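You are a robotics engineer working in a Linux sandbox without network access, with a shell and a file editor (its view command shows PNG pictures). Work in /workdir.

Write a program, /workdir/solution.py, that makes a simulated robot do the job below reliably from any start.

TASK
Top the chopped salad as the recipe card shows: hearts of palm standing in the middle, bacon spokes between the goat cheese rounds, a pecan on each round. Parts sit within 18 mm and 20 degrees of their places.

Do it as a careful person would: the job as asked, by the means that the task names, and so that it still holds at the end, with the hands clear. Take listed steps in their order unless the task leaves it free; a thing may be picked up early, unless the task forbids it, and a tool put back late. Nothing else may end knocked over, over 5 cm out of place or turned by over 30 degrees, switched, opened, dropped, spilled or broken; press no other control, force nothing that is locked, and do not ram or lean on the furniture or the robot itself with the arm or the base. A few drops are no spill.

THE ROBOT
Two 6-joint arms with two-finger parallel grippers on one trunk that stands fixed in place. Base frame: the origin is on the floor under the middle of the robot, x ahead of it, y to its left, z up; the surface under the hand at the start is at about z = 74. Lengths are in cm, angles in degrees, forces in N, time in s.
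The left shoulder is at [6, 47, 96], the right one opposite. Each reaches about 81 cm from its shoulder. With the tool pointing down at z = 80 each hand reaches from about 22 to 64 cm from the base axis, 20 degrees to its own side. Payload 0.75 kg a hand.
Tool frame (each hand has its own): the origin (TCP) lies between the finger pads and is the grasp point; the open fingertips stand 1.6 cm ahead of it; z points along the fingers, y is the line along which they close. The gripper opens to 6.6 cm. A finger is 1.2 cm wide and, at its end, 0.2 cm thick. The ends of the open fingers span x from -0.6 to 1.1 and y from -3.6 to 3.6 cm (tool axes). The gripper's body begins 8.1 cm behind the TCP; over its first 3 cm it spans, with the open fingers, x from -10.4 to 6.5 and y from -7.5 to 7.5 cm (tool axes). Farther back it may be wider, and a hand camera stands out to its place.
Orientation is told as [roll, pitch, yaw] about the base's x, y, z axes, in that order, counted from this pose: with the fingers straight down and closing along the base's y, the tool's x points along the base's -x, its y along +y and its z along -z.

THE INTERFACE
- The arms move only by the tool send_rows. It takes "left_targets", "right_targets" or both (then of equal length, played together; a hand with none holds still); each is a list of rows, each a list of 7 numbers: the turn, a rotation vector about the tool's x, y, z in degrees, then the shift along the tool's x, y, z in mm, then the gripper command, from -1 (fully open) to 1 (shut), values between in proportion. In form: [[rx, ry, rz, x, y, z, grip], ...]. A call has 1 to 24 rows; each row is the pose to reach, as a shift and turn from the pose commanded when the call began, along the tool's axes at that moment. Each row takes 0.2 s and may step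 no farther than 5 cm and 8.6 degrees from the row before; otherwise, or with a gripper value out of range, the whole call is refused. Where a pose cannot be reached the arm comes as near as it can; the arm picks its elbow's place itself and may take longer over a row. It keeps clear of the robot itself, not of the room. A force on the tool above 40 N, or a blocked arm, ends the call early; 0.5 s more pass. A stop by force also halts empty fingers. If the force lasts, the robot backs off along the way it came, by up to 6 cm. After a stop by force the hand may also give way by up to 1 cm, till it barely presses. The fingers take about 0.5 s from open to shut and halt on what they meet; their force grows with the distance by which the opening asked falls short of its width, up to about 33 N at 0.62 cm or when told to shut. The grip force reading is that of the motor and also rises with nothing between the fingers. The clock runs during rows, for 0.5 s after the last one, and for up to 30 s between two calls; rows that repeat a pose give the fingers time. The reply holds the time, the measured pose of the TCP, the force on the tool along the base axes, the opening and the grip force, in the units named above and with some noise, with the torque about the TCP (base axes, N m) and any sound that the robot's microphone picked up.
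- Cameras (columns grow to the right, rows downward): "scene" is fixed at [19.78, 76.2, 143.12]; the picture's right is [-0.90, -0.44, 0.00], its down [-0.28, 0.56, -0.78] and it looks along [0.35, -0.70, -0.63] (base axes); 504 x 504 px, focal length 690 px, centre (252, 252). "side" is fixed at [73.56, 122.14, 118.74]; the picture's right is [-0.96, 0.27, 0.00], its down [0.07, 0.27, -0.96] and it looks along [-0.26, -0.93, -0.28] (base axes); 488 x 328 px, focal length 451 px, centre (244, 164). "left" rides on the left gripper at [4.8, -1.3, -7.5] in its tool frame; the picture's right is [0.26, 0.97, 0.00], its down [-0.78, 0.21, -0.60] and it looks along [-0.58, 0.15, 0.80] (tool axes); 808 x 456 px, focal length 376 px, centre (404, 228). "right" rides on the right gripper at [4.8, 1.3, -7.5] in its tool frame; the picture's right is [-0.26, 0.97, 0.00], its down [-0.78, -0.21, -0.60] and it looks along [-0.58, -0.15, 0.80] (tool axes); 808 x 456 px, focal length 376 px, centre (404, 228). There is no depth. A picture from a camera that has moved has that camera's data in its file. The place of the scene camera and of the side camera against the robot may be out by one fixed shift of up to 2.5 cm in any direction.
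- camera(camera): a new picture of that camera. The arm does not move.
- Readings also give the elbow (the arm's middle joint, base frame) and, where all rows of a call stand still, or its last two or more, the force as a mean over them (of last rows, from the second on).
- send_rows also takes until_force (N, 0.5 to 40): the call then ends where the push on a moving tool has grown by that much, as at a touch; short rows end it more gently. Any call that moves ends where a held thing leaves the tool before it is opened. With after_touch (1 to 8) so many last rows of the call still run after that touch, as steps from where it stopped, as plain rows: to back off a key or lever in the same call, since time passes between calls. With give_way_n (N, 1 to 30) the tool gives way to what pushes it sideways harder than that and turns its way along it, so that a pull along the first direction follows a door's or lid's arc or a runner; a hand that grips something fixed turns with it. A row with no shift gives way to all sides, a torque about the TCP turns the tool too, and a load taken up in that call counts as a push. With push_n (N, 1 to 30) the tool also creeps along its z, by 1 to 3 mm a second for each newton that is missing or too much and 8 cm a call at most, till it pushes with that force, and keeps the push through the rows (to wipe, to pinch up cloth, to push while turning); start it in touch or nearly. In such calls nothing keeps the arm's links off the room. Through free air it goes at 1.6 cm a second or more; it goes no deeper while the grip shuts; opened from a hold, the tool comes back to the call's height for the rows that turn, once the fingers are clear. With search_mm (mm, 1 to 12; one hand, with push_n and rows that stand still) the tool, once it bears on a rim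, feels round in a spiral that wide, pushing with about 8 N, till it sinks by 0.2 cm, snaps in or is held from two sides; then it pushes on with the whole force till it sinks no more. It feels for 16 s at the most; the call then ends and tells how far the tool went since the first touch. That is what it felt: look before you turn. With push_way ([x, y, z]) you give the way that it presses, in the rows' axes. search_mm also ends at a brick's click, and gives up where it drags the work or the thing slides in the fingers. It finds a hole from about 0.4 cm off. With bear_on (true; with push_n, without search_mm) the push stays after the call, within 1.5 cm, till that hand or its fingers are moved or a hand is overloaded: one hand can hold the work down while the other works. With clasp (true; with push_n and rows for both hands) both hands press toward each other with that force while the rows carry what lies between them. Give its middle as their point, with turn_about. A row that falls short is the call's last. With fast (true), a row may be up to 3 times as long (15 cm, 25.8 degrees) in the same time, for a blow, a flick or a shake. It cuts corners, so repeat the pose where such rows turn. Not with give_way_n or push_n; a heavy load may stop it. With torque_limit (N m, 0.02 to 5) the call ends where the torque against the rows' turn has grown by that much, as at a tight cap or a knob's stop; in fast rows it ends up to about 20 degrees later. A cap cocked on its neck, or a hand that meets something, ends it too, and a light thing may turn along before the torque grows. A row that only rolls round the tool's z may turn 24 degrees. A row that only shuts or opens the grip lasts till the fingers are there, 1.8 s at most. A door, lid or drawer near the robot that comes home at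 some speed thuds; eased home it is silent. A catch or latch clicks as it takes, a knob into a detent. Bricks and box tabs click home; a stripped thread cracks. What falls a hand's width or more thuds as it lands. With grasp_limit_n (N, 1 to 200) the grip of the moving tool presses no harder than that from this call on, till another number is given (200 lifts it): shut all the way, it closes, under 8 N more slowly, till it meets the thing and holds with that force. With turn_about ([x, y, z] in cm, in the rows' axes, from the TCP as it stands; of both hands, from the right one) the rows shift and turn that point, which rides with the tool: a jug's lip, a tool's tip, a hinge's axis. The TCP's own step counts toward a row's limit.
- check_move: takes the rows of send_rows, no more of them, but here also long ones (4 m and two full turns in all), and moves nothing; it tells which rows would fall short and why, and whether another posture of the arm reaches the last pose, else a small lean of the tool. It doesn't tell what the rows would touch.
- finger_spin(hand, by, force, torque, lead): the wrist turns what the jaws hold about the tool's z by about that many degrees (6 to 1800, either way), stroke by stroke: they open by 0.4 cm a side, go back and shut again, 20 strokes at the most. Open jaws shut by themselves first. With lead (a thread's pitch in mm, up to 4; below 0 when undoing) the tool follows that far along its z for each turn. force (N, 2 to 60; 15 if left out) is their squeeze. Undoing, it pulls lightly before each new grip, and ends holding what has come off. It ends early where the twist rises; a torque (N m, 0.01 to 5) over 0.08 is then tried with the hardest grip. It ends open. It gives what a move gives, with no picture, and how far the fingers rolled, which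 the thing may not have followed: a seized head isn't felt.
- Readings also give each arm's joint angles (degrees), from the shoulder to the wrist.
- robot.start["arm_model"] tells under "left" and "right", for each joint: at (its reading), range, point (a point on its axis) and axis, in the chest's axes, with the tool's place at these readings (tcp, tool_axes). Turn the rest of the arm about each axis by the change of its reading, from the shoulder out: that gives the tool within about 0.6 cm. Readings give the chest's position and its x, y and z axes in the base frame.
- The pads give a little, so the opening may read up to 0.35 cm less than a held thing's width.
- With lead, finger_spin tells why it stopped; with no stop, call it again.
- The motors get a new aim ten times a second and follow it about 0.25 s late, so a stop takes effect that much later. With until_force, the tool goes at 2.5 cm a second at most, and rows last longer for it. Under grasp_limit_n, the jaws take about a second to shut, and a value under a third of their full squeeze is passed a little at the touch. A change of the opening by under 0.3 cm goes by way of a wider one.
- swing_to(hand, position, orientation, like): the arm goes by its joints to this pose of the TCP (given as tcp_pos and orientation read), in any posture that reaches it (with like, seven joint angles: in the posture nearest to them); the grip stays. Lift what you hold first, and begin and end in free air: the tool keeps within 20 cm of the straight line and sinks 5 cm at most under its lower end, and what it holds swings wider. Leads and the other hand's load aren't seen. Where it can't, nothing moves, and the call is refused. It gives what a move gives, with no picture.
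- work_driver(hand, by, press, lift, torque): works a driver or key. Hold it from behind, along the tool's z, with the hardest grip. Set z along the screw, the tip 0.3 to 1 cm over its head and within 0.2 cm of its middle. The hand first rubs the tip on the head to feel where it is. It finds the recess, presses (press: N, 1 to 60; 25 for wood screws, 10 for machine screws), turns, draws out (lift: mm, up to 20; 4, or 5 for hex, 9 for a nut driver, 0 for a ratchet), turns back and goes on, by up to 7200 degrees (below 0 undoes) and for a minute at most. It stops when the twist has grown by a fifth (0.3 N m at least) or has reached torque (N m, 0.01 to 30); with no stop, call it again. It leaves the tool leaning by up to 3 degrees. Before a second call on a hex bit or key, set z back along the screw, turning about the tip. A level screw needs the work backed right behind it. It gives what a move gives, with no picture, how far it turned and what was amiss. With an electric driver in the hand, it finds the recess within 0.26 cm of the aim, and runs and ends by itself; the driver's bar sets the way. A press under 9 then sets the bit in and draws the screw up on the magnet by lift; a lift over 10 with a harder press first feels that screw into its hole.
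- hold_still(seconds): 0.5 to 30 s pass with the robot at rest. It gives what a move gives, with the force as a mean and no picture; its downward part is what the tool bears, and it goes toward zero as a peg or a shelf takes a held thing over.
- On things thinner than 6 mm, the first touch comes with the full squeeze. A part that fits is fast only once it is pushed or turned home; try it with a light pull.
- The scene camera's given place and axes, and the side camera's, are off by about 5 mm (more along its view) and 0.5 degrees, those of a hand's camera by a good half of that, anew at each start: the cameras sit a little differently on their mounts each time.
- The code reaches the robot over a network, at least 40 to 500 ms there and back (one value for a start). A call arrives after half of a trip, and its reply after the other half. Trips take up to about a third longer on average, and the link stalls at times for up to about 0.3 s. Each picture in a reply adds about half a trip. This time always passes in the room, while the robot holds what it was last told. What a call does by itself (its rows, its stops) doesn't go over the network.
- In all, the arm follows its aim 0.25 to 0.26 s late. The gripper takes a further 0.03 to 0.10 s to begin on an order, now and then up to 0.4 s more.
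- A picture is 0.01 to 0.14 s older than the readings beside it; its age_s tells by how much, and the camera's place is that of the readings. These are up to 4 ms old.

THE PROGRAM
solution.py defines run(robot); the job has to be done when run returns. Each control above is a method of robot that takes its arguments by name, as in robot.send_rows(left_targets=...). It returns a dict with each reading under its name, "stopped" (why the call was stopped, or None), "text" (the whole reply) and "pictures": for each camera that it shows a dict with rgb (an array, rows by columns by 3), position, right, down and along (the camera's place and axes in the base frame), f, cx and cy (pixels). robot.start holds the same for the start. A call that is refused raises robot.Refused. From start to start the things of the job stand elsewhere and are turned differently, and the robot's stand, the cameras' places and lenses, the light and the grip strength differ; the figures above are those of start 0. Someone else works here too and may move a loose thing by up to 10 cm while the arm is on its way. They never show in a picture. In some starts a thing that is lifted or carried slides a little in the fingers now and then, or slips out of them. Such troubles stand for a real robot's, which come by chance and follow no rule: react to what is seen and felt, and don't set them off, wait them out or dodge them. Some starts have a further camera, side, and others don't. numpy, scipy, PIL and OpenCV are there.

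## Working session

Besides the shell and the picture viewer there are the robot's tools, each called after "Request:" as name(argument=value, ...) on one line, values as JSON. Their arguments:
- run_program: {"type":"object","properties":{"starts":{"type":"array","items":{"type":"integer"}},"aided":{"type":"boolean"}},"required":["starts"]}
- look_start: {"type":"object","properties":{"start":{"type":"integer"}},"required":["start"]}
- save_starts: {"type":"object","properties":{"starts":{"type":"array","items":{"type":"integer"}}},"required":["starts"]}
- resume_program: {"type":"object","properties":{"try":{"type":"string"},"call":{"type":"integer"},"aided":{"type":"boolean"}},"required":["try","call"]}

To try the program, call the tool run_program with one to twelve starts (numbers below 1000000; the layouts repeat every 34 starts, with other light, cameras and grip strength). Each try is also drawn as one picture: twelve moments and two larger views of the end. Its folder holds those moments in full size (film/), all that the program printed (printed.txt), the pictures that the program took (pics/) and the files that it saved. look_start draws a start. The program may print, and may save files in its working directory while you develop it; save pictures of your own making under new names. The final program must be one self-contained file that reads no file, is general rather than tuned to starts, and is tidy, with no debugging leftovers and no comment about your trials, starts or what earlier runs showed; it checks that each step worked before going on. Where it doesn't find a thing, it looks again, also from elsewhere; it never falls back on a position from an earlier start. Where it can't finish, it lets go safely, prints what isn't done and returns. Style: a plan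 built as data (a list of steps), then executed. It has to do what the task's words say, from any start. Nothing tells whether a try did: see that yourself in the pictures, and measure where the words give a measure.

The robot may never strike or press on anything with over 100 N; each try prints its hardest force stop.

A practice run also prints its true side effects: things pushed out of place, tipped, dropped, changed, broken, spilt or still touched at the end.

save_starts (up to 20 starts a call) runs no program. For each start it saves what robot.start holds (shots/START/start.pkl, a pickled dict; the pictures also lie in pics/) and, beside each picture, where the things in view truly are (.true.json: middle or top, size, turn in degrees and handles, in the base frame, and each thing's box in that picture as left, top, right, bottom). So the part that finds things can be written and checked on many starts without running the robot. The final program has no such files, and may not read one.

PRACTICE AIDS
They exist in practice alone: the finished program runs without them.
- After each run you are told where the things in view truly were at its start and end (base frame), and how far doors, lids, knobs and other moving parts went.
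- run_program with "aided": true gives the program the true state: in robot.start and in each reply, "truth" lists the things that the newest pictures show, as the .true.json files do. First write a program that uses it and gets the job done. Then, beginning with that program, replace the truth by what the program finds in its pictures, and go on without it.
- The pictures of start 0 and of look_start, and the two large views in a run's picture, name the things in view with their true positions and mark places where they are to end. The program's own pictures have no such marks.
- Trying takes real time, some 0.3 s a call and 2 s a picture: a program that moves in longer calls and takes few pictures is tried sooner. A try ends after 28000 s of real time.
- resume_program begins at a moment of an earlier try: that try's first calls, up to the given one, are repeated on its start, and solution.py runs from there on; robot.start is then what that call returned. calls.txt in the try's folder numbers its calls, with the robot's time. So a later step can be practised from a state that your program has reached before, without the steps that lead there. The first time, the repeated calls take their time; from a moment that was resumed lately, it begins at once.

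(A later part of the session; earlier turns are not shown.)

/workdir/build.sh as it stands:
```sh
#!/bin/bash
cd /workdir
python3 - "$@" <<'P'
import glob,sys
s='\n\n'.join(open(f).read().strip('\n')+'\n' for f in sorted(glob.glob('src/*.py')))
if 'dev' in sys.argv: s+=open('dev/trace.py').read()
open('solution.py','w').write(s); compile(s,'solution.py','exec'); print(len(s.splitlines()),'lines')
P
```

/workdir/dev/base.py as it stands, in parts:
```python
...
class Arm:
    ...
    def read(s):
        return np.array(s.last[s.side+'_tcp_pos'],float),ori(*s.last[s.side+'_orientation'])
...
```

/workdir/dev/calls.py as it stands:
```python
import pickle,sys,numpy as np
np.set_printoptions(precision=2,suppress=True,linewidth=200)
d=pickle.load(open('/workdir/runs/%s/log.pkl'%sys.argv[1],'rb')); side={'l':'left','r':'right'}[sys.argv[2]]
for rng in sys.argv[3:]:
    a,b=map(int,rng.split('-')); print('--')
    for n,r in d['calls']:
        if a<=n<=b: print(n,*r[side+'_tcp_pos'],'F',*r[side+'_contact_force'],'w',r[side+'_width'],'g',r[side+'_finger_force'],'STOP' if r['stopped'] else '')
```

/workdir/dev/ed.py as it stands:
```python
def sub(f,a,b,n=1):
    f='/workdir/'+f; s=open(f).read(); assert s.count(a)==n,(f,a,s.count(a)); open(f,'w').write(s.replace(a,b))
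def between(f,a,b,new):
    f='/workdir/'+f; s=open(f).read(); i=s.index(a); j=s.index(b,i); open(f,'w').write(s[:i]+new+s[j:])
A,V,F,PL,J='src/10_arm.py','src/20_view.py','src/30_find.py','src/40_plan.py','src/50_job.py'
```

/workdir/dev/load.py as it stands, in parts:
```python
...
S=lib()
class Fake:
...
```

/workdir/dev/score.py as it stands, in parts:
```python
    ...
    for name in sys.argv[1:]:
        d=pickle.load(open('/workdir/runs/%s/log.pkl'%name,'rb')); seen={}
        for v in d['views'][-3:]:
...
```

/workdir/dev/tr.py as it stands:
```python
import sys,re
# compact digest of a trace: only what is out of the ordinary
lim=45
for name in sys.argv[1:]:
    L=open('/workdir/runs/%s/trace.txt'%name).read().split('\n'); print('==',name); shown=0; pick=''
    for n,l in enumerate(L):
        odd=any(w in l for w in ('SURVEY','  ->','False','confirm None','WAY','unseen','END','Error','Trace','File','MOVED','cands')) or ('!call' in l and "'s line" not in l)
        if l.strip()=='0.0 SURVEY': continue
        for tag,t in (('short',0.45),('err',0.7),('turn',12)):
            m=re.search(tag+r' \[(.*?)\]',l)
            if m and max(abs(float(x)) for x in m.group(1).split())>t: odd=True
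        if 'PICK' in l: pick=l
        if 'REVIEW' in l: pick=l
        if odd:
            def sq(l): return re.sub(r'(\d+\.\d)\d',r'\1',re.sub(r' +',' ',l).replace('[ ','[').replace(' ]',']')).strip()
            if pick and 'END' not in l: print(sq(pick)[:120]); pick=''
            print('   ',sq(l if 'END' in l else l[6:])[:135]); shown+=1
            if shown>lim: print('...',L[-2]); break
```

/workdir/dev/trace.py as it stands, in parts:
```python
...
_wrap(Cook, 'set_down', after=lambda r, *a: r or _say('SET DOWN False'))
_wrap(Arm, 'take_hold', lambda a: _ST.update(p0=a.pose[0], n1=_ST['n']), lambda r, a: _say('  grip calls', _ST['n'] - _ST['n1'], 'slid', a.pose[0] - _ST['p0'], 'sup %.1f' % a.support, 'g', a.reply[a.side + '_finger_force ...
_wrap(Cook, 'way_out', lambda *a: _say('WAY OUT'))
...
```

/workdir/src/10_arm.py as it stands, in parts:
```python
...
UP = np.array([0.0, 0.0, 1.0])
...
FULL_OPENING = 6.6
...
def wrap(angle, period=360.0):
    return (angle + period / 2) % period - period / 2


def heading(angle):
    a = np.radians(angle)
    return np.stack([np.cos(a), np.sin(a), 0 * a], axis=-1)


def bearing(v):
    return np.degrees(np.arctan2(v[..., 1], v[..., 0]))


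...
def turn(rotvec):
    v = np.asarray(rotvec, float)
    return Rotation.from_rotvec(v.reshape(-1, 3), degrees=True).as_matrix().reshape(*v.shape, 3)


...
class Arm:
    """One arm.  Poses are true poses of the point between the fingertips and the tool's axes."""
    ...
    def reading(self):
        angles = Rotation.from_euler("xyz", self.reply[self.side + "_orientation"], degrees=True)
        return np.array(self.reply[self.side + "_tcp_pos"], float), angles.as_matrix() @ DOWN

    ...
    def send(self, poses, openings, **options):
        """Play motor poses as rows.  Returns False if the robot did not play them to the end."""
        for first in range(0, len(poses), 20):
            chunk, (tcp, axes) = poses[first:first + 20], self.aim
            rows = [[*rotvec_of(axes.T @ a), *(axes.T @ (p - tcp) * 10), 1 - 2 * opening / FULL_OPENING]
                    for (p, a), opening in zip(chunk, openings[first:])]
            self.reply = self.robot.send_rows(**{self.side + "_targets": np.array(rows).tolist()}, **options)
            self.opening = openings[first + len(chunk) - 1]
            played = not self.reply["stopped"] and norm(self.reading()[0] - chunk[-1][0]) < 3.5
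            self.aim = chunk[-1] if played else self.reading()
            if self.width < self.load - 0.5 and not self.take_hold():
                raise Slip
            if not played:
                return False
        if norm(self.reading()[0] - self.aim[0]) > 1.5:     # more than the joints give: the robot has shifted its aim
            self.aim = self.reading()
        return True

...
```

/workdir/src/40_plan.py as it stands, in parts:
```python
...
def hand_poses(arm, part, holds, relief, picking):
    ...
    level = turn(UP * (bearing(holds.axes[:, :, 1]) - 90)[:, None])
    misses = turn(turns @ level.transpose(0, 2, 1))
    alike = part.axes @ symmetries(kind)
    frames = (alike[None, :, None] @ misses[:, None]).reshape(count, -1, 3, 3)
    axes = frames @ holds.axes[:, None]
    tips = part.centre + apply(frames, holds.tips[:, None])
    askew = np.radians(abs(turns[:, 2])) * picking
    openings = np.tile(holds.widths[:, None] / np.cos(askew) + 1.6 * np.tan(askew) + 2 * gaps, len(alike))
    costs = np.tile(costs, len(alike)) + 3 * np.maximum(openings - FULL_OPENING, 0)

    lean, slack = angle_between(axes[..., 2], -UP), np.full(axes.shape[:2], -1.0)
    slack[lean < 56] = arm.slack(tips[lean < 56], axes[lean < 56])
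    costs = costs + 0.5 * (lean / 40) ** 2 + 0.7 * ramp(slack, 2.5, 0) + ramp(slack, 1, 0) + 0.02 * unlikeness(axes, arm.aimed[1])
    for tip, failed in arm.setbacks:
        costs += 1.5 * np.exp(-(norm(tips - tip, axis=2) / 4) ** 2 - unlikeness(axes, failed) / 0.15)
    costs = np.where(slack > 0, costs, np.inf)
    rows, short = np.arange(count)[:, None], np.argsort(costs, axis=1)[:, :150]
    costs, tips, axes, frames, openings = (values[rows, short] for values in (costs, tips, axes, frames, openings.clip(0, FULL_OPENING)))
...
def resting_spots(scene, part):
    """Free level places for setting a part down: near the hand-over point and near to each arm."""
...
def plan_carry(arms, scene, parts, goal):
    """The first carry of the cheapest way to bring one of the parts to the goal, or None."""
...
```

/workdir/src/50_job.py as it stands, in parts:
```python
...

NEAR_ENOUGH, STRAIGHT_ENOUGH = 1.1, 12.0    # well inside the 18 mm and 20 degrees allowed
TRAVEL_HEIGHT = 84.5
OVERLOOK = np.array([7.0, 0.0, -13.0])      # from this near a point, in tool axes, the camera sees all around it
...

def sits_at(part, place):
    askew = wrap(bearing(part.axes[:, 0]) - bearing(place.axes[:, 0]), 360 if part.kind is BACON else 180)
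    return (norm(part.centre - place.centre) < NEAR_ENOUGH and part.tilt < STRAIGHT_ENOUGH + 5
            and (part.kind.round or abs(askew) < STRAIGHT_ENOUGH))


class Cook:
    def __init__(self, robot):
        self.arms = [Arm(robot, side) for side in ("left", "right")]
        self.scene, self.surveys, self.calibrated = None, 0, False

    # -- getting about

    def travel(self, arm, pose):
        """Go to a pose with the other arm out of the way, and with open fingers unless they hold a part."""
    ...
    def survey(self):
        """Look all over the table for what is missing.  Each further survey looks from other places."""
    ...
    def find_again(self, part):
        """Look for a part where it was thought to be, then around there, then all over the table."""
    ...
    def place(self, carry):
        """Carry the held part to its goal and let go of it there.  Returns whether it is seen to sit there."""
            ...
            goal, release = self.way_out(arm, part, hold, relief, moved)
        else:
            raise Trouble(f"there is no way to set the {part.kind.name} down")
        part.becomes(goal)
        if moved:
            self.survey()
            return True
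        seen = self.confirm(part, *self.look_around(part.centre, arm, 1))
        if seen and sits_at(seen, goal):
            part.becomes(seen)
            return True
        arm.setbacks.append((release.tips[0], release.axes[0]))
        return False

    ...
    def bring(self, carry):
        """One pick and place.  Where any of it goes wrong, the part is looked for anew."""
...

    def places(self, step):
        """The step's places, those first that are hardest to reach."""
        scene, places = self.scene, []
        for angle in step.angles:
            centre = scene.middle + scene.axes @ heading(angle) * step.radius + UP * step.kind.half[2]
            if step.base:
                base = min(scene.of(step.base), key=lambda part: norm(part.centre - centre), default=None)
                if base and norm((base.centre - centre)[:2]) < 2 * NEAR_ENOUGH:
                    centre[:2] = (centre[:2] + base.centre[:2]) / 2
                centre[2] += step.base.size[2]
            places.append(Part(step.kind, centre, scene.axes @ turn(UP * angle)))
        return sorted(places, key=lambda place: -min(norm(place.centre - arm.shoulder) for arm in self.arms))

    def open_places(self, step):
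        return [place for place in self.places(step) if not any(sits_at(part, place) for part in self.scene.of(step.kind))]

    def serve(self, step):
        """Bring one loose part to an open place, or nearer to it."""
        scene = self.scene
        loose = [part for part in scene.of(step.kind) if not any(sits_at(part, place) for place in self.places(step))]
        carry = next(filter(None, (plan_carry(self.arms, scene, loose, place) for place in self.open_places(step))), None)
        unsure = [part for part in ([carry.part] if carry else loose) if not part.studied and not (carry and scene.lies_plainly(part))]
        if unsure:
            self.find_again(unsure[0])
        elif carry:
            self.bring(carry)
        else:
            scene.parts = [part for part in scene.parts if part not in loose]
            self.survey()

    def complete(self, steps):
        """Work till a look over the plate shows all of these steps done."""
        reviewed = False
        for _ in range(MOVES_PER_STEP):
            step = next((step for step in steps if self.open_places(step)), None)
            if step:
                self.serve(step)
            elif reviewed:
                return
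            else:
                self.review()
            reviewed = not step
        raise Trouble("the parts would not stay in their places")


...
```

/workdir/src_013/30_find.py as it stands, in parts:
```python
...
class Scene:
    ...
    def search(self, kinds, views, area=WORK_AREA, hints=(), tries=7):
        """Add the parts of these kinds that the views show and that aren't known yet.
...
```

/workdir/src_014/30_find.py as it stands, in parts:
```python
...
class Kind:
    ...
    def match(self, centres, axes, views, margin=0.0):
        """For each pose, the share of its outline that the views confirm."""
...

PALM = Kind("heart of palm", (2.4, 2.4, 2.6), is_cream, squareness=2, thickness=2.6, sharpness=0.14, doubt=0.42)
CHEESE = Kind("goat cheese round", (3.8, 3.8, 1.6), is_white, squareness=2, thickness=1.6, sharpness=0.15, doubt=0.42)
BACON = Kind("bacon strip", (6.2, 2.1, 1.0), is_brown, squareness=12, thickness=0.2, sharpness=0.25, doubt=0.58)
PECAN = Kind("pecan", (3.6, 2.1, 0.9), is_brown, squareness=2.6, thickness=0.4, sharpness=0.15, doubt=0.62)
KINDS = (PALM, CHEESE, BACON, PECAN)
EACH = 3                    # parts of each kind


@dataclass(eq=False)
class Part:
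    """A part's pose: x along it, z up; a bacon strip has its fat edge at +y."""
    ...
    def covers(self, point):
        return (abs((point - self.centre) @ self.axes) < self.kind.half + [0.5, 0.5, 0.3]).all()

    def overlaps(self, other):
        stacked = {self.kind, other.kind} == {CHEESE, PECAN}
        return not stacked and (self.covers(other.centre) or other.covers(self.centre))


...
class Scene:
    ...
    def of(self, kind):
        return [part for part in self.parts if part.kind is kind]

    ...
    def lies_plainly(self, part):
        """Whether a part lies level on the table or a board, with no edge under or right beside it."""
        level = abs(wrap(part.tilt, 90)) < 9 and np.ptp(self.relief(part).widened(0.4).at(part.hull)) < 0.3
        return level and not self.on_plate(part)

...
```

```bash
cd /workdir && sed -n '/PICK call 405/,/SURVEY/p' runs/018_start5/trace.txt | tr -s ' ' | grep -v '^ *[0-9.]* *h\[' | cut -c1-170 | head -48; grep -B1 -A9 'PICK call 87' runs/018_start5/trace.txt | tr -s ' '| cut -c1-170; python3 dev/calls.py 018_start5 r 88-100
```

```text
 753.5 PICK call 405 right cost 3.4 p[ 42.08 -23.44 75.24] t38 y97 q1.00 => p[64.84 -5.41 78.85] t0 y-3 q0.00
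 763.4 confirm p[ 42.06 -23.46 75.24] t38 y97 q1.00 TRUE[ 42.1 -22.8 75.4] t40 y96
 768.0 ease [ 42.02 -23.13 74.91] lean6 slack 15.8 short [ 0.02 0.03 -0.05] calls 3 aim-pose [-0.55 -0.41 -0.46] sup 7.7
 772.1 grip calls 3 slid [-0.47 0.04 0.05] sup 1.4 g 10.6
 772.1 picked True w 2.02
 779.7 hold unseen w 2.02 shift [0. 0. 0.] turn [0. 0. 0.]
 785.0 ease [65.23 -5.41 79.15] lean47 slack 1.0 short [-0.01 0.01 0.13] calls 4 aim-pose [-0.53 0. -0.57] sup 2.0
 791.9 confirm p[65.75 -5.62 78.95] t0 y0 q0.97 TRUE[65.8 -4.8 78.9] t0 y1
 791.9 placed True p[65.75 -5.62 78.95] t0 y0 q0.97 err [ 0.91 -0.21 0.1 ] TRUE[65.8 -4.8 78.9] t0 y1
 791.9 PICK call 426 right cost 2.1 p[ 43.49 -33.18 75.43] t0 y102 q1.00 => p[55.29 1.02 78.85] t0 y116 q0.00
 798.8 confirm p[ 43.49 -33.18 75.43] t0 y102 q1.00 TRUE[ 43.7 -32.6 75.5] t0 y102
 802.5 ease [ 43.16 -33.25 75.15] lean37 slack 5.1 short [-0.48 -0.04 -0.25] calls 2 aim-pose [-0.13 0.04 0.63] sup 7.0
 807.2 grip calls 4 slid [-0.56 -0.18 0.34] sup -0.7 g 10.6
 807.2 picked True w 3.42
 818.6 hold w 3.42 shift [-0.1 0. 0.08] turn [-0. 0. -0.04]
 822.9 ease [55.6 1.2 79.11] lean38 slack 2.0 short [ 0.1 -0.07 0.04] calls 3 aim-pose [ 0.17 -0.1 0.16] sup 1.6
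 829.3 confirm p[55.25 1.01 78.85] t0 y117 q0.96 TRUE[54.9 1.8 78.9] t0 y-63
 829.3 placed True p[55.25 1.01 78.85] t0 y117 q0.96 err [-0.04 -0.01 -0. ] TRUE[54.9 1.8 78.9] t0 y-63
 829.3 PICK call 447 right cost 0.6 p[ 41.52 -42.4 75.37] t0 y1 q0.99 => p[ 54.6 -10.81 78.85] t0 y-123 q0.00
 836.3 confirm p[ 41.52 -42.4 75.36] t0 y1 q1.00 TRUE[ 41.8 -41.9 75.5] t0 y1
 840.6 ease [ 41.66 -42.4 74.95] lean14 slack -99.0 short [ 0.06 0.04 -0.18] calls 3 aim-pose [0.89 0.09 0.16] sup 5.7
 844.8 grip calls 3 slid [ 0.06 -0.07 0.1 ] sup 0.2 g 11.2
 844.8 picked True w 1.95
 849.6 hold w 1.95 shift [-0.06 -0.09 -0.02] turn [-0. 0. 2.23]
 857.0 ease [ 54.57 -10.69 78.64] lean14 slack 3.8 short [ 0.04 -0.1 0.07] calls 6 aim-pose [ 0.54 -0.23 0.35] sup 0.4
 864.2 confirm p[ 54.61 -10.81 78.85] t0 y-123 q1.00 TRUE[ 54.5 -10. 78.9] t0 y60
 864.2 placed True p[ 54.61 -10.81 78.85] t0 y-123 q1.00 err [ 0.01 0. -0. ] TRUE[ 54.5 -10. 78.9] t0 y60
 864.2 REVIEW
 877.0 g[ 54.48 -10.81 77.54] t0 y-36 q0.67 ; g[64.77 -5.33 77.33] t0 y-17 q0.67 ; g[55.23 1.22 77.42] t0 y-28 q0.77 ; b[62.38 0.93 77.11] t0 y61 q0.92 ; b[51.58 -5.12 77
 877.0 AGAIN call 477 p[66.05 -5.61 78.61] t0 y-1 q1.00
 896.5 study p[66.05 -5.61 78.61] t0 y-1 q1.00 -> p[66.02 -5.68 78.69] t0 y0 q1.00 TRUE[65.8 -4.8 78.9] t0 y1
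 896.5 -> p[66.02 -5.68 78.69] t0 y0 q1.00 TRUE[65.8 -4.8 78.9] t0 y1
 896.5 PICK call 485 right cost 6.4 p[66.02 -5.68 78.69] t0 y0 q1.00 => p[64.93 -5.39 78.85] t0 y-3 q0.00
 905.1 confirm p[66.02 -5.68 78.69] t0 y0 q1.00 TRUE[65.8 -4.8 78.9] t0 y1
 910.4 ease [66.4 -5.6 78.45] lean46 slack 0.3 short [-0.05 0.02 0.08] calls 4 aim-pose [ 0.64 -0.1 1. ] sup -0.2
 913.7 grip calls 2 slid [ 0.13 -0.05 0.11] sup -0.2 g 11.6
 913.7 picked True w 2.05
 916.9 hold w 2.04 shift [-0.05 0. -0.44] turn [-0. 0. 0.87]
 923.0 ease [65.59 -5.3 79.09] lean47 slack 0.6 short [-0.13 -0.07 0.15] calls 4 aim-pose [-0.67 -0.28 -0.61] sup 5.8
 930.7 confirm p[64.8 -5.41 78.84] t0 y-3 q1.00 TRUE[64.6 -4.5 78.9] t0 y-1
 930.7 placed True p[64.8 -5.41 78.84] t0 y-3 q1.00 err [-0.13 -0.02 -0.01] TRUE[64.6 -4.5 78.9] t0 y-1
 930.7 REVIEW
 943.5 g[ 54.5 -10.91 77.39] t0 y-26 q0.70 ; g[63.92 -6.23 77.42] t0 y8 q0.71 ; g[55.24 1.21 77.36] t0 y-45 q0.75 ; b[62.35 0.85 77.12] t0 y60 q0.93 ; b[51.7 -5.12 77.1 ]
 943.5 AGAIN call 514 g[63.92 -6.23 77.42] t0 y8 q0.71
 960.2 study g[63.92 -6.23 77.42] t0 y8 q0.71 -> g[63.96 -6.28 77.36] t0 y-12 q0.63 TRUE[63.7 -5.4 77.6] t0 y-105
 960.2 -> g[63.96 -6.28 77.36] t0 y-12 q0.63 TRUE[63.7 -5.4 77.6] t0 y-105
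 960.2 SURVEY
 179.5 -> h[39.92 8.54 75.34] t0 y-43 q0.69 TRUE[39.5 9.1 75.3] t0 y-78
 179.5 PICK call 87 right cost 1.2 h[39.92 8.54 75.34] t0 y-43 q0.69 => h[60.5 -5.21 78.1 ] t0 y-3 q0.00
 191.8 confirm h[39.82 8.46 75.3 ] t0 y-48 q0.78 TRUE[39.5 9.1 75.3] t0 y-78
 200.8 ease [40.2 8.66 74.75] lean37 slack 3.4 short [0.07 0.37 0.51] calls 7 aim-pose [0. 0. 0.] sup -1.8
 204.2 grip calls 2 slid [-0.03 -0.01 0.1 ] sup 1.9 g 10.1
 204.2 picked True w 2.32
 208.6 hold w 2.32 shift [-0.39 -0.01 -0.15] turn [-0. -0. -1.82]
 213.3 ease [60.64 -5.05 77.29] lean37 slack 2.8 short [-0.04 -0.01 0.1 ] calls 3 aim-pose [0.28 0.02 0.67] sup -1.8
 221.2 confirm h[60.69 -5.28 78.06] t0 y1 q0.60 TRUE[60.5 -4.3 78.1] t0 y-63
 221.2 placed True h[60.69 -5.28 78.06] t0 y1 q0.60 err [ 0.2 -0.07 -0.04] TRUE[60.5 -4.3 78.1] t0 y-63
 221.2 PICK call 110 left cost 2.0 h[35.4 21.35 76.34] t0 y-28 q0.73 => h[57.45 -3.23 78.1 ] t0 y116 q0.00
--
88 27.77 -39.61 99.73 F 0.8 0.3 0.4 w 6.57 g 0.1 
89 27.77 -39.61 99.73 F 0.8 0.6 0.7 w 6.57 g 0.0 
90 33.61 5.87 80.69 F -1.2 -3.5 2.0 w 6.57 g 0.0 
92 36.37 8.64 79.3 F -2.9 -6.2 1.6 w 4.22 g 0.0 
93 38.04 9.32 77.0 F -2.3 -6.3 1.9 w 4.22 g 0.0 
94 38.64 9.64 76.5 F -4.2 -8.2 1.4 w 4.22 g 0.0 
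95 38.73 9.65 76.41 F 1.6 4.2 -0.4 w 4.22 g 0.1 
96 38.61 9.35 75.96 F 1.5 5.5 0.5 w 4.2 g 0.0 
97 38.59 9.32 75.96 F 1.7 2.8 -1.5 w 4.19 g 0.2 
98 38.55 9.15 75.98 F 1.1 3.3 -2.9 w 4.19 g 0.5 
99 38.52 9.14 76.05 F 2.0 4.9 0.0 w 2.32 g 10.7 
100 38.52 9.15 76.08 F 2.8 5.4 0.0 w 2.32 g 10.1 
```

```bash
cd /workdir/dev && cat > r1.py <<'P'
# per carry: hold priors against the seen hold and the truth; what moved during the release
from load import *
K={k.name:k for k in S.KINDS}; TN={'heart of palm':'heart','goat cheese round':'goat ','bacon strip':'bacon','pecan':'candi'}
for name in sys.argv[2:]:
    d=pickle.load(open('/workdir/runs/%s/log.pkl'%name,'rb')); arms={k:S.Arm(Fake(d['start']),k) for k in('left','right')}
    for a,e in zip(arms.values(),d['errors']): a.errors=e
    E=d['events']; calls=dict(d['calls'])
    for i,e in enumerate(E):
        if e['tag']!='hold' or e['kind'][0] not in sys.argv[1]: continue
        c=[x for x in E[:i] if x['tag']=='confirm'][-1]; v=d['views'][e['view']]; a=arms[v['cam']]; s=a.side
        n0=d['views'][c['view']]['call']; seq=[n for n in range(n0,v['call']) if n in calls]
        g=min((n for n in seq if calls[n][s+'_finger_force']>6),default=None)
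        if g is None: continue
        if g+1 in calls and abs(calls[g+1][s+'_tcp_pos'][2]-calls[g][s+'_tcp_pos'][2])<0.5: g+=1
        a.reply=calls[g]; tip,ax=a.pose; act=(tip-c['part'][1])@ax*[1,0,1]
        nom=e['nominal'][0][0]@e['nominal'][1][0]; seen=e['seen'][0][0]@e['seen'][1][0]
        a.reply=v['read']; tip,ax=a.pose
        T=[t for t in v['truth'] if t['name'][:5]==TN[e['kind']]]; t=min(T,key=lambda t:np.linalg.norm(t['centre']-tip))
        zerr=(tip-ax@seen)[2]-t['centre'][2]
        nx=d['views'][e['view']+1]; seq=[n for n in range(v['call'],nx['call']) if n in calls]
        rel=[n for n in seq if calls[n][s+'_finger_force']>6]; sup=[]
        for n in rel: a.reply=calls[n]; sup.append(a.support)
        moved=[]
        for t0 in d['views'][c['view']]['truth']+v['truth']:
            if t0['size'][0]<7 and t0['centre'][2]>77 and t0 is not t and t0['centre'][2]<80:
                dd=[np.linalg.norm(np.subtract(t1['centre'],t0['centre'])) for t1 in nx['truth'] if t1['name']==t0['name']]
                if dd and 0.25<min(dd)<3: moved.append('%s%.1f'%(t0['name'][0],min(dd)))
        print(name[2:].replace('start',''),v['call'],e['kind'][0],'nom-seen',np.round(nom-seen,1)[::2],'act-seen',np.round(act-seen,1)[::2],'zerr %.1f'%zerr,'sup %.1f'%max(sup or [0]),set(moved) or '')
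P
python3 r1.py p 018_start{56,1,5,65} 014_start{1,5,8,12,56,65}
```

```text
8_56 396 p nom-seen [-0.   0.2] act-seen [0.  0.3] zerr -0.1 sup 2.5 
8_56 415 p nom-seen [-0.2 -0.1] act-seen [-0.1  0. ] zerr -0.1 sup 10.0 
8_56 435 p nom-seen [-0.3  0.2] act-seen [-0.3  0.2] zerr -0.2 sup 2.3 
8_56 468 p nom-seen [-0.3 -0. ] act-seen [-0.2  0.2] zerr -0.2 sup 2.9 {'c0.9', 'g0.3'}
8_1 353 p nom-seen [-0.1  0.1] act-seen [-0.1  0.3] zerr -0.2 sup 2.0 
8_1 378 p nom-seen [0. 0.] act-seen [0.2 0.2] zerr -0.0 sup 5.2 
8_1 400 p nom-seen [0.7 0.2] act-seen [0.1 0.1] zerr -0.1 sup 3.1 
8_5 418 p nom-seen [0. 0.] act-seen [-0.  0.] zerr -0.5 sup 2.3 
8_5 440 p nom-seen [-0.1  0.1] act-seen [ 0.2 -0.1] zerr -0.2 sup 2.4 
8_5 459 p nom-seen [-0.1 -0. ] act-seen [-0.1 -0.1] zerr -0.2 sup 2.7 
8_5 497 p nom-seen [-0.1 -0.4] act-seen [ 0.  -0.2] zerr -0.1 sup 5.8 {'c1.2', 'g1.1'}
8_65 377 p nom-seen [-0.1  0.4] act-seen [-0.2  0.5] zerr -0.3 sup 2.9 
8_65 401 p nom-seen [0. 0.] act-seen [-0. -0.] zerr -0.1 sup 2.3 
8_65 422 p nom-seen [-0.1 -0. ] act-seen [-0.2  0. ] zerr 0.1 sup 3.1 {'g0.3'}
8_65 441 p nom-seen [-0.   0.2] act-seen [-0.3  0.2] zerr -0.2 sup 2.5 
8_65 462 p nom-seen [-0.1 -0. ] act-seen [-0.1  0.1] zerr -0.2 sup 2.4 
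4_1 446 p nom-seen [0.4 0.1] act-seen [-2. -2.] zerr -0.2 sup 2.2 
4_1 469 p nom-seen [0.1 0. ] act-seen [ 1.8 -2. ] zerr 0.0 sup 5.4 
4_1 491 p nom-seen [0.7 0.2] act-seen [0.7 0.3] zerr 0.1 sup 3.7 
4_5 403 p nom-seen [-0.2  0.1] act-seen [-0.2  0.2] zerr -0.1 sup 2.8 
4_5 438 p nom-seen [0.3 0.1] act-seen [0.3 0. ] zerr -0.1 sup 4.3 
4_5 460 p nom-seen [ 0.  -0.1] act-seen [-0.   0.3] zerr -0.4 sup 2.5 
4_5 498 p nom-seen [0.2 0.3] act-seen [0.6 0.1] zerr -0.1 sup 8.7 {'c0.6', 'g0.7'}
4_8 317 p nom-seen [0.1 0.3] act-seen [ 2.8 -1.3] zerr -0.1 sup 2.0 
4_8 339 p nom-seen [-0.1  0.1] act-seen [-0.1  0.2] zerr -0.2 sup 3.1 
4_8 358 p nom-seen [-0.  -0.2] act-seen [0.1 0. ] zerr -0.0 sup 2.9 
4_8 382 p nom-seen [-0.3  0.3] act-seen [-0.4  0.6] zerr -0.3 sup 3.2 
4_12 346 p nom-seen [-0.1  0.3] act-seen [-0.1  0.4] zerr -0.5 sup 2.3 
4_12 366 p nom-seen [-0.1  0.2] act-seen [0.  0.5] zerr -0.3 sup 2.4 
4_12 389 p nom-seen [-0.2  0.4] act-seen [-1.6 -2.3] zerr -0.4 sup 2.2 
4_12 405 p nom-seen [0.4 0.1] act-seen [-0.2 -3. ] zerr -0.3 sup 0.0 
4_12 427 p nom-seen [-0.2  0.5] act-seen [-0.2  0.7] zerr -0.4 sup 9.0 
4_56 419 p nom-seen [-0.1 -0.1] act-seen [-3.4 -1.5] zerr 0.0 sup 5.7 {'g0.5'}
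4_56 455 p nom-seen [0.2 0.1] act-seen [ 1.9 -2.6] zerr 0.0 sup 10.3 
4_56 490 p nom-seen [-0.6  0.6] act-seen [-1.2 -2.2] zerr -0.5 sup 2.4 
4_65 363 p nom-seen [0.1 0.2] act-seen [-0.   0.3] zerr -0.2 sup 2.9 
4_65 395 p nom-seen [-0.3  0.2] act-seen [-0.4  0.3] zerr -0.2 sup 4.4 {'g0.7'}
4_65 417 p nom-seen [0.1 0.1] act-seen [-0.1  0.2] zerr -0.1 sup 2.4 {'g0.5'}
4_65 433 p nom-seen [-0.2  0.2] act-seen [-0.2  0.2] zerr -0.2 sup 2.9 
4_65 452 p nom-seen [-0. -0.] act-seen [-0.5 -2.8] zerr -0.2 sup 2.7 {'g0.4'}
```

```bash
cd /workdir/dev && cat > r2.py <<'P'
import re,sys,numpy as np
for name in sys.argv[2:]:
    t=open('/workdir/runs/%s/trace.txt'%name).read()
    for blk in t.split('PICK call ')[1:]:
        m=re.match(r'(\d+) (\w)\w+ cost (\S+) (\w)\[(.*?)\] t(\d+) y(\S+) q\S+ => \w\[(.*?)\] t\d+ y(\S+)',blk)
        if m[4] not in sys.argv[1] or 'picked True' not in blk: continue
        g=np.array(m[8].split(),float); e=re.findall(r'ease \[(.*?)\] lean(\d+)',blk); h=re.search(r'hold .*w (\S+) shift \[(.*?)\] turn \[(.*?)\]',blk)
        c=re.findall(r'confirm \w\[(.*?)\] t(\d+) y(\S+)',blk)
        if len(c)<2 or len(e)<2 or g[2]<77: continue
        p=np.array(c[1][0].split(),float); print(name[2:].replace('start',''),m[1],m[2],'t'+m[6],'w',h[1],'lean',e[0][1],e[1][1],'up%.1f'%(float(e[1][0].split()[2])-g[2]),'err',np.round((p-g)[:2],1),'yaw',(int(c[1][2])-int(m[9])+90)%180-90,'turn',h[3].split()[2][:4])
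P
python3 r2.py p 018_start{56,1,5,65} 014_start{1,5,8,12,56,65} | sort -k6,6n
```

```text
4_1 480 r t0 w 1.95 lean 14 14 up-0.0 err [-0.2  0.1] yaw 0 turn -1.1
8_5 447 r t0 w 1.95 lean 14 14 up-0.2 err [0. 0.] yaw 0 turn 2.23
8_56 382 r t0 w 1.97 lean 45 45 up0.4 err [-0.2 -0.2] yaw 3 turn 1.39
8_65 448 l t0 w 1.97 lean 7 7 up-0.2 err [ 0.1 -0. ] yaw 1 turn -0.0
4_5 451 r t33 w 1.98 lean 23 22 up-0.2 err [-0.  -0.1] yaw 0 turn 0.01
4_65 406 r t0 w 1.98 lean 22 22 up-0.0 err [-0.1 -0.4] yaw 0 turn -3.1
4_8 346 l t0 w 1.98 lean 22 22 up-0.2 err [-0.6  0.1] yaw -1 turn -0.3
4_12 353 l t0 w 1.99 lean 45 46 up0.3 err [-0.1  0.6] yaw 0 turn 0.67
4_12 377 r t0 w 1.99 lean 29 29 up0.2 err [-0.3 -0.3] yaw -3 turn -1.6
4_56 405 r t0 w 1.99 lean 45 52 up0.2 err [ 0.1 -0.5] yaw 3 turn 1.68
8_1 341 r t0 w 1.99 lean 45 54 up0.6 err [-0.4  0.2] yaw 0 turn -2.1
8_56 424 r t0 w 1.99 lean 14 14 up-0.0 err [ 0.  -0.3] yaw 0 turn 1.86
8_65 386 l t0 w 1.99 lean 37 38 up0.2 err [-0.3  0.5] yaw 1 turn 0.21
4_1 435 r t0 w 2.0 lean 45 53 up0.8 err [-0.1  0.2] yaw 0 turn 1.32
4_12 413 l t0 w 2.0 lean 7 7 up0.3 err [-0.4  0. ] yaw 1 turn 1.93
4_5 392 r t0 w 2.0 lean 37 47 up0.3 err [ 0.1 -0.1] yaw 0 turn -1.9
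4_5 483 l t0 w 2.0 lean 29 29 up0.1 err [-0.3  0.4] yaw -1 turn 0.25
4_56 481 r t0 w 2.0 lean 14 14 up0.3 err [ 0.  -0.4] yaw -3 turn -4.6
4_65 385 l t0 w 2.0 lean 29 37 up0.3 err [-0.4  0.8] yaw 0 turn 0.68
8_1 387 r t0 w 2.0 lean 14 14 up-0.0 err [-0.2 -0. ] yaw 1 turn 0.13
8_65 408 r t0 w 2.0 lean 22 22 up-0.1 err [ 0.3 -0.2] yaw 0 turn -4.6
4_65 440 l t0 w 2.01 lean 7 7 up-0.3 err [-0.3  0.1] yaw 0 turn 0.5
8_5 405 r t38 w 2.02 lean 6 47 up0.3 err [ 0.9 -0.2] yaw 3 turn 0.
4_8 372 r t33 w 2.04 lean 20 37 up0.0 err [-1.  -0.4] yaw -2 turn 2.52
8_5 485 r t0 w 2.04 lean 46 47 up0.2 err [-0.1 -0. ] yaw 0 turn 0.87
4_8 305 r t0 w 3.42 lean 37 37 up0.2 err [ 0.1 -0. ] yaw 1 turn 1.22
8_5 426 r t0 w 3.42 lean 37 38 up0.3 err [-0. -0.] yaw 1 turn -0.0
4_5 426 r t0 w 3.44 lean 37 38 up0.0 err [-1.   0.3] yaw -5 turn 0.13
4_56 445 r t0 w 3.44 lean 29 30 up0.0 err [-0.7  0.5] yaw 14 turn 0.08
8_1 364 r t0 w 3.44 lean 45 45 up0.3 err [-0.2  0.5] yaw 3 turn 0.
4_1 457 r t0 w 3.45 lean 45 45 up0.3 err [-0.2 -0. ] yaw 1 turn -0.0
8_56 403 r t0 w 3.46 lean 29 30 up0.1 err [-0.6  0.4] yaw 12 turn 0.04
8_56 458 r t0 w 3.65 lean 37 37 up-0.1 err [-0.1 -0.2] yaw 0 turn 0.21
```

```bash
cd /workdir/dev && cat > r3.py <<'P'
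# how well the review measures the errors against the plate
from load import *
TN={'heart of palm':('heart',1.93,0),'goat cheese round':('goat ',6.7,0),'bacon strip':('bacon',6.67,60),'pecan':('candi',6.7,0)}; D={}
for name in sys.argv[1:]:
    d=pickle.load(open('/workdir/runs/%s/log.pkl'%name,'rb')); yaw=[]
    for e in d['events']:
        if e['tag']=='scene': mid,ax=e['plate']
        if e['tag']!='review': continue
        T=d['views'][e['view']]['truth']+d['views'][e['view']-1]['truth']; pl=[t for t in T if t['name']=='salad plate'][0]; R=S.turn(S.UP*(pl['yaw']+90))
        yaw.append(S.bearing(ax[:,0])-pl['yaw']-90)
        for k,c,a,q in e['parts']:
            if np.linalg.norm(c-mid)>10: continue
            l=((c-mid)@ax)[:2]; t=min((t for t in T if t['name'][:5]==TN[k][0]),key=lambda t:np.linalg.norm(((np.array(t['centre'])-pl['centre'])@R)[:2]-l))
            dl=l-((np.array(t['centre'])-pl['centre'])@R)[:2]; dy=S.wrap(S.bearing(a[:,0])-S.bearing(ax[:,0])-(t['yaw']-pl['yaw']-90),180)
            D.setdefault(k,[]).append((np.linalg.norm(dl),abs(dy))); D.setdefault(name,[]).append((*dl,))
    print(name,'plate yaw err %.1f'%yaw[-1],'mean',np.mean(D.pop(name),0))
for k,v in D.items(): print(k,len(v),np.percentile(v,[50,90,100],axis=0).T.tolist() and np.round(np.percentile(v,[50,90,100],axis=0).T,2).tolist())
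P
python3 r3.py 018_start{56,1,5,65} 014_start{1,5,8,12,56,65}
```

```text
018_start56 plate yaw err 0.0 mean [0.08 0.07]
018_start1 plate yaw err -2.0 mean [-0.03 -0.15]
018_start5 plate yaw err -1.0 mean [ 0.09 -0.05]
018_start65 plate yaw err -0.0 mean [-0.08 -0.04]
014_start1 plate yaw err -2.0 mean [-0.02 -0.14]
014_start5 plate yaw err 0.0 mean [0.05 0.1 ]
014_start8 plate yaw err 0.0 mean [-0.04 -0.04]
014_start12 plate yaw err 0.0 mean [-0.03 -0.04]
014_start56 plate yaw err 0.0 mean [0.02 0.06]
014_start65 plate yaw err -0.0 mean [-0.06  0.  ]
heart of palm 129 [[0.11, 0.16, 0.26], [52.55, 81.95, 89.77]]
bacon strip 99 [[0.12, 0.22, 0.35], [0.97, 2.12, 4.56]]
goat cheese round 69 [[0.11, 0.21, 0.27], [54.03, 85.58, 89.71]]
pecan 39 [[0.11, 0.23, 0.25], [1.15, 2.41, 4.48]]
```

```bash
cd /workdir && PYTHONPATH=dev python3 - <<'P'
from ed import *
sub(A,'''            self.aim = self.reading()
        return True''','''            self.aim = self.reading()[0], self.aim[1]
        return True''')
sub(PL,'''    costs = np.tile(costs, len(alike)) + 3 * np.maximum(openings - FULL_OPENING, 0)
''','''    endwise = holds.widths[:, None] > kind.size[1] + 0.5        # held by its ends, a part does not come into line
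    costs = np.tile(costs + endwise * (0.6 + 20 * askew), len(alike)) + 3 * np.maximum(openings - FULL_OPENING, 0)
''')
sub(F,'''    def overlaps(self, other):''','''    def rests_on(self, other):
        return self.centre[2] > other.centre[2] + 0.8 and other.covers(np.r_[self.centre[:2], other.centre[2]])

    def sits_at(self, place, share):
        """Whether it is at a place, to within this share of the tolerances."""
        askew = wrap(bearing(self.axes[:, 0]) - bearing(place.axes[:, 0]), 360 if self.kind is BACON else 180)
        turned = max(self.tilt - 3, 0 if self.kind.round else abs(askew))
        return norm(self.centre - place.centre) < share * PLACE_TOLERANCE and turned < share * TURN_TOLERANCE

    def overlaps(self, other):''')
sub(F,'''EACH = 3                    # parts of each kind
''','''EACH = 3                    # parts of each kind
PLACE_TOLERANCE, TURN_TOLERANCE = 1.8, 20.0
''')
sub(J,'''NEAR_ENOUGH, STRAIGHT_ENOUGH = 1.1, 12.0    # well inside the 18 mm and 20 degrees allowed
''','''STRICT, LENIENT = 0.72, 0.92                # shares of the tolerances beyond which a part is set right
''')
between(J,'def sits_at(part, place):','class Cook:','')
sub(J,'''self.scene, self.surveys, self.calibrated = None, 0, False''','''self.scene, self.surveys, self.calibrated, self.share = None, 0, False, STRICT''')
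sub(J,'seen and sits_at(seen, goal)','seen and seen.sits_at(goal, self.share)')
between(J,'    def places(self, step):','    def complete(','''    def places(self, step):
        """The step's places, those first that are hardest to reach."""
        scene, height = self.scene, step.kind.half[2] + (step.base.size[2] if step.base else 0)
        places = [Part(step.kind, scene.middle + scene.axes @ heading(angle) * step.radius + UP * height, scene.axes @ turn(UP * angle))
                  for angle in step.angles]
        return sorted(places, key=lambda place: -min(norm(place.centre - arm.shoulder) for arm in self.arms))

    def open_places(self, step):
        return [place for place in self.places(step) if not any(part.sits_at(place, self.share) for part in self.scene.of(step.kind))]

    def errand(self, step):
        """The parts that may be moved next for a step, and the goals that one of them may go to."""
        scene, goals = self.scene, self.open_places(step)
        loose = [part for part in scene.of(step.kind) if not any(part.sits_at(place, self.share) for place in self.places(step))]
        for top, part in product(scene.parts, loose):
            if top.rests_on(part):
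                return [top], [Part(top.kind, spot + UP * top.kind.half[2], np.eye(3)) for spot in resting_spots(scene, top)[:2]]
        for goal, base in product(goals, scene.of(step.base)):
            if goal.rests_on(base):
                goal.centre[:2] = (goal.centre[:2] + base.centre[:2]) / 2
        return loose, goals

    def serve(self, step):
        """Bring one loose part to an open place, or nearer to it."""
        scene, (loose, goals) = self.scene, self.errand(step)
        carry = next(filter(None, (plan_carry(self.arms, scene, loose, goal) for goal in goals)), None)
        unsure = [part for part in ([carry.part] if carry else loose) if not part.studied and not (carry and scene.lies_plainly(part))]
        if unsure:
            self.find_again(unsure[0])
        elif carry:
            self.bring(carry)
        elif self.share == STRICT:      # what no hand can better may stay, if it is within the tolerances
            self.share = LENIENT
        else:
            scene.parts = [part for part in scene.parts if part not in loose]
            self.survey()

''')
P
sed -i "s/ 'unseen',/ /; s/'WAY','unseen',/'WAY',/" dev/tr.py; grep -n "odd=any" dev/tr.py; ./build.sh dev
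```

```text
7:        odd=any(w in l for w in ('SURVEY','  ->','False','confirm None','WAY','END','Error','Trace','File','MOVED','cands')) or ('!call' in l and "'s line" not in l)
1486 lines
```

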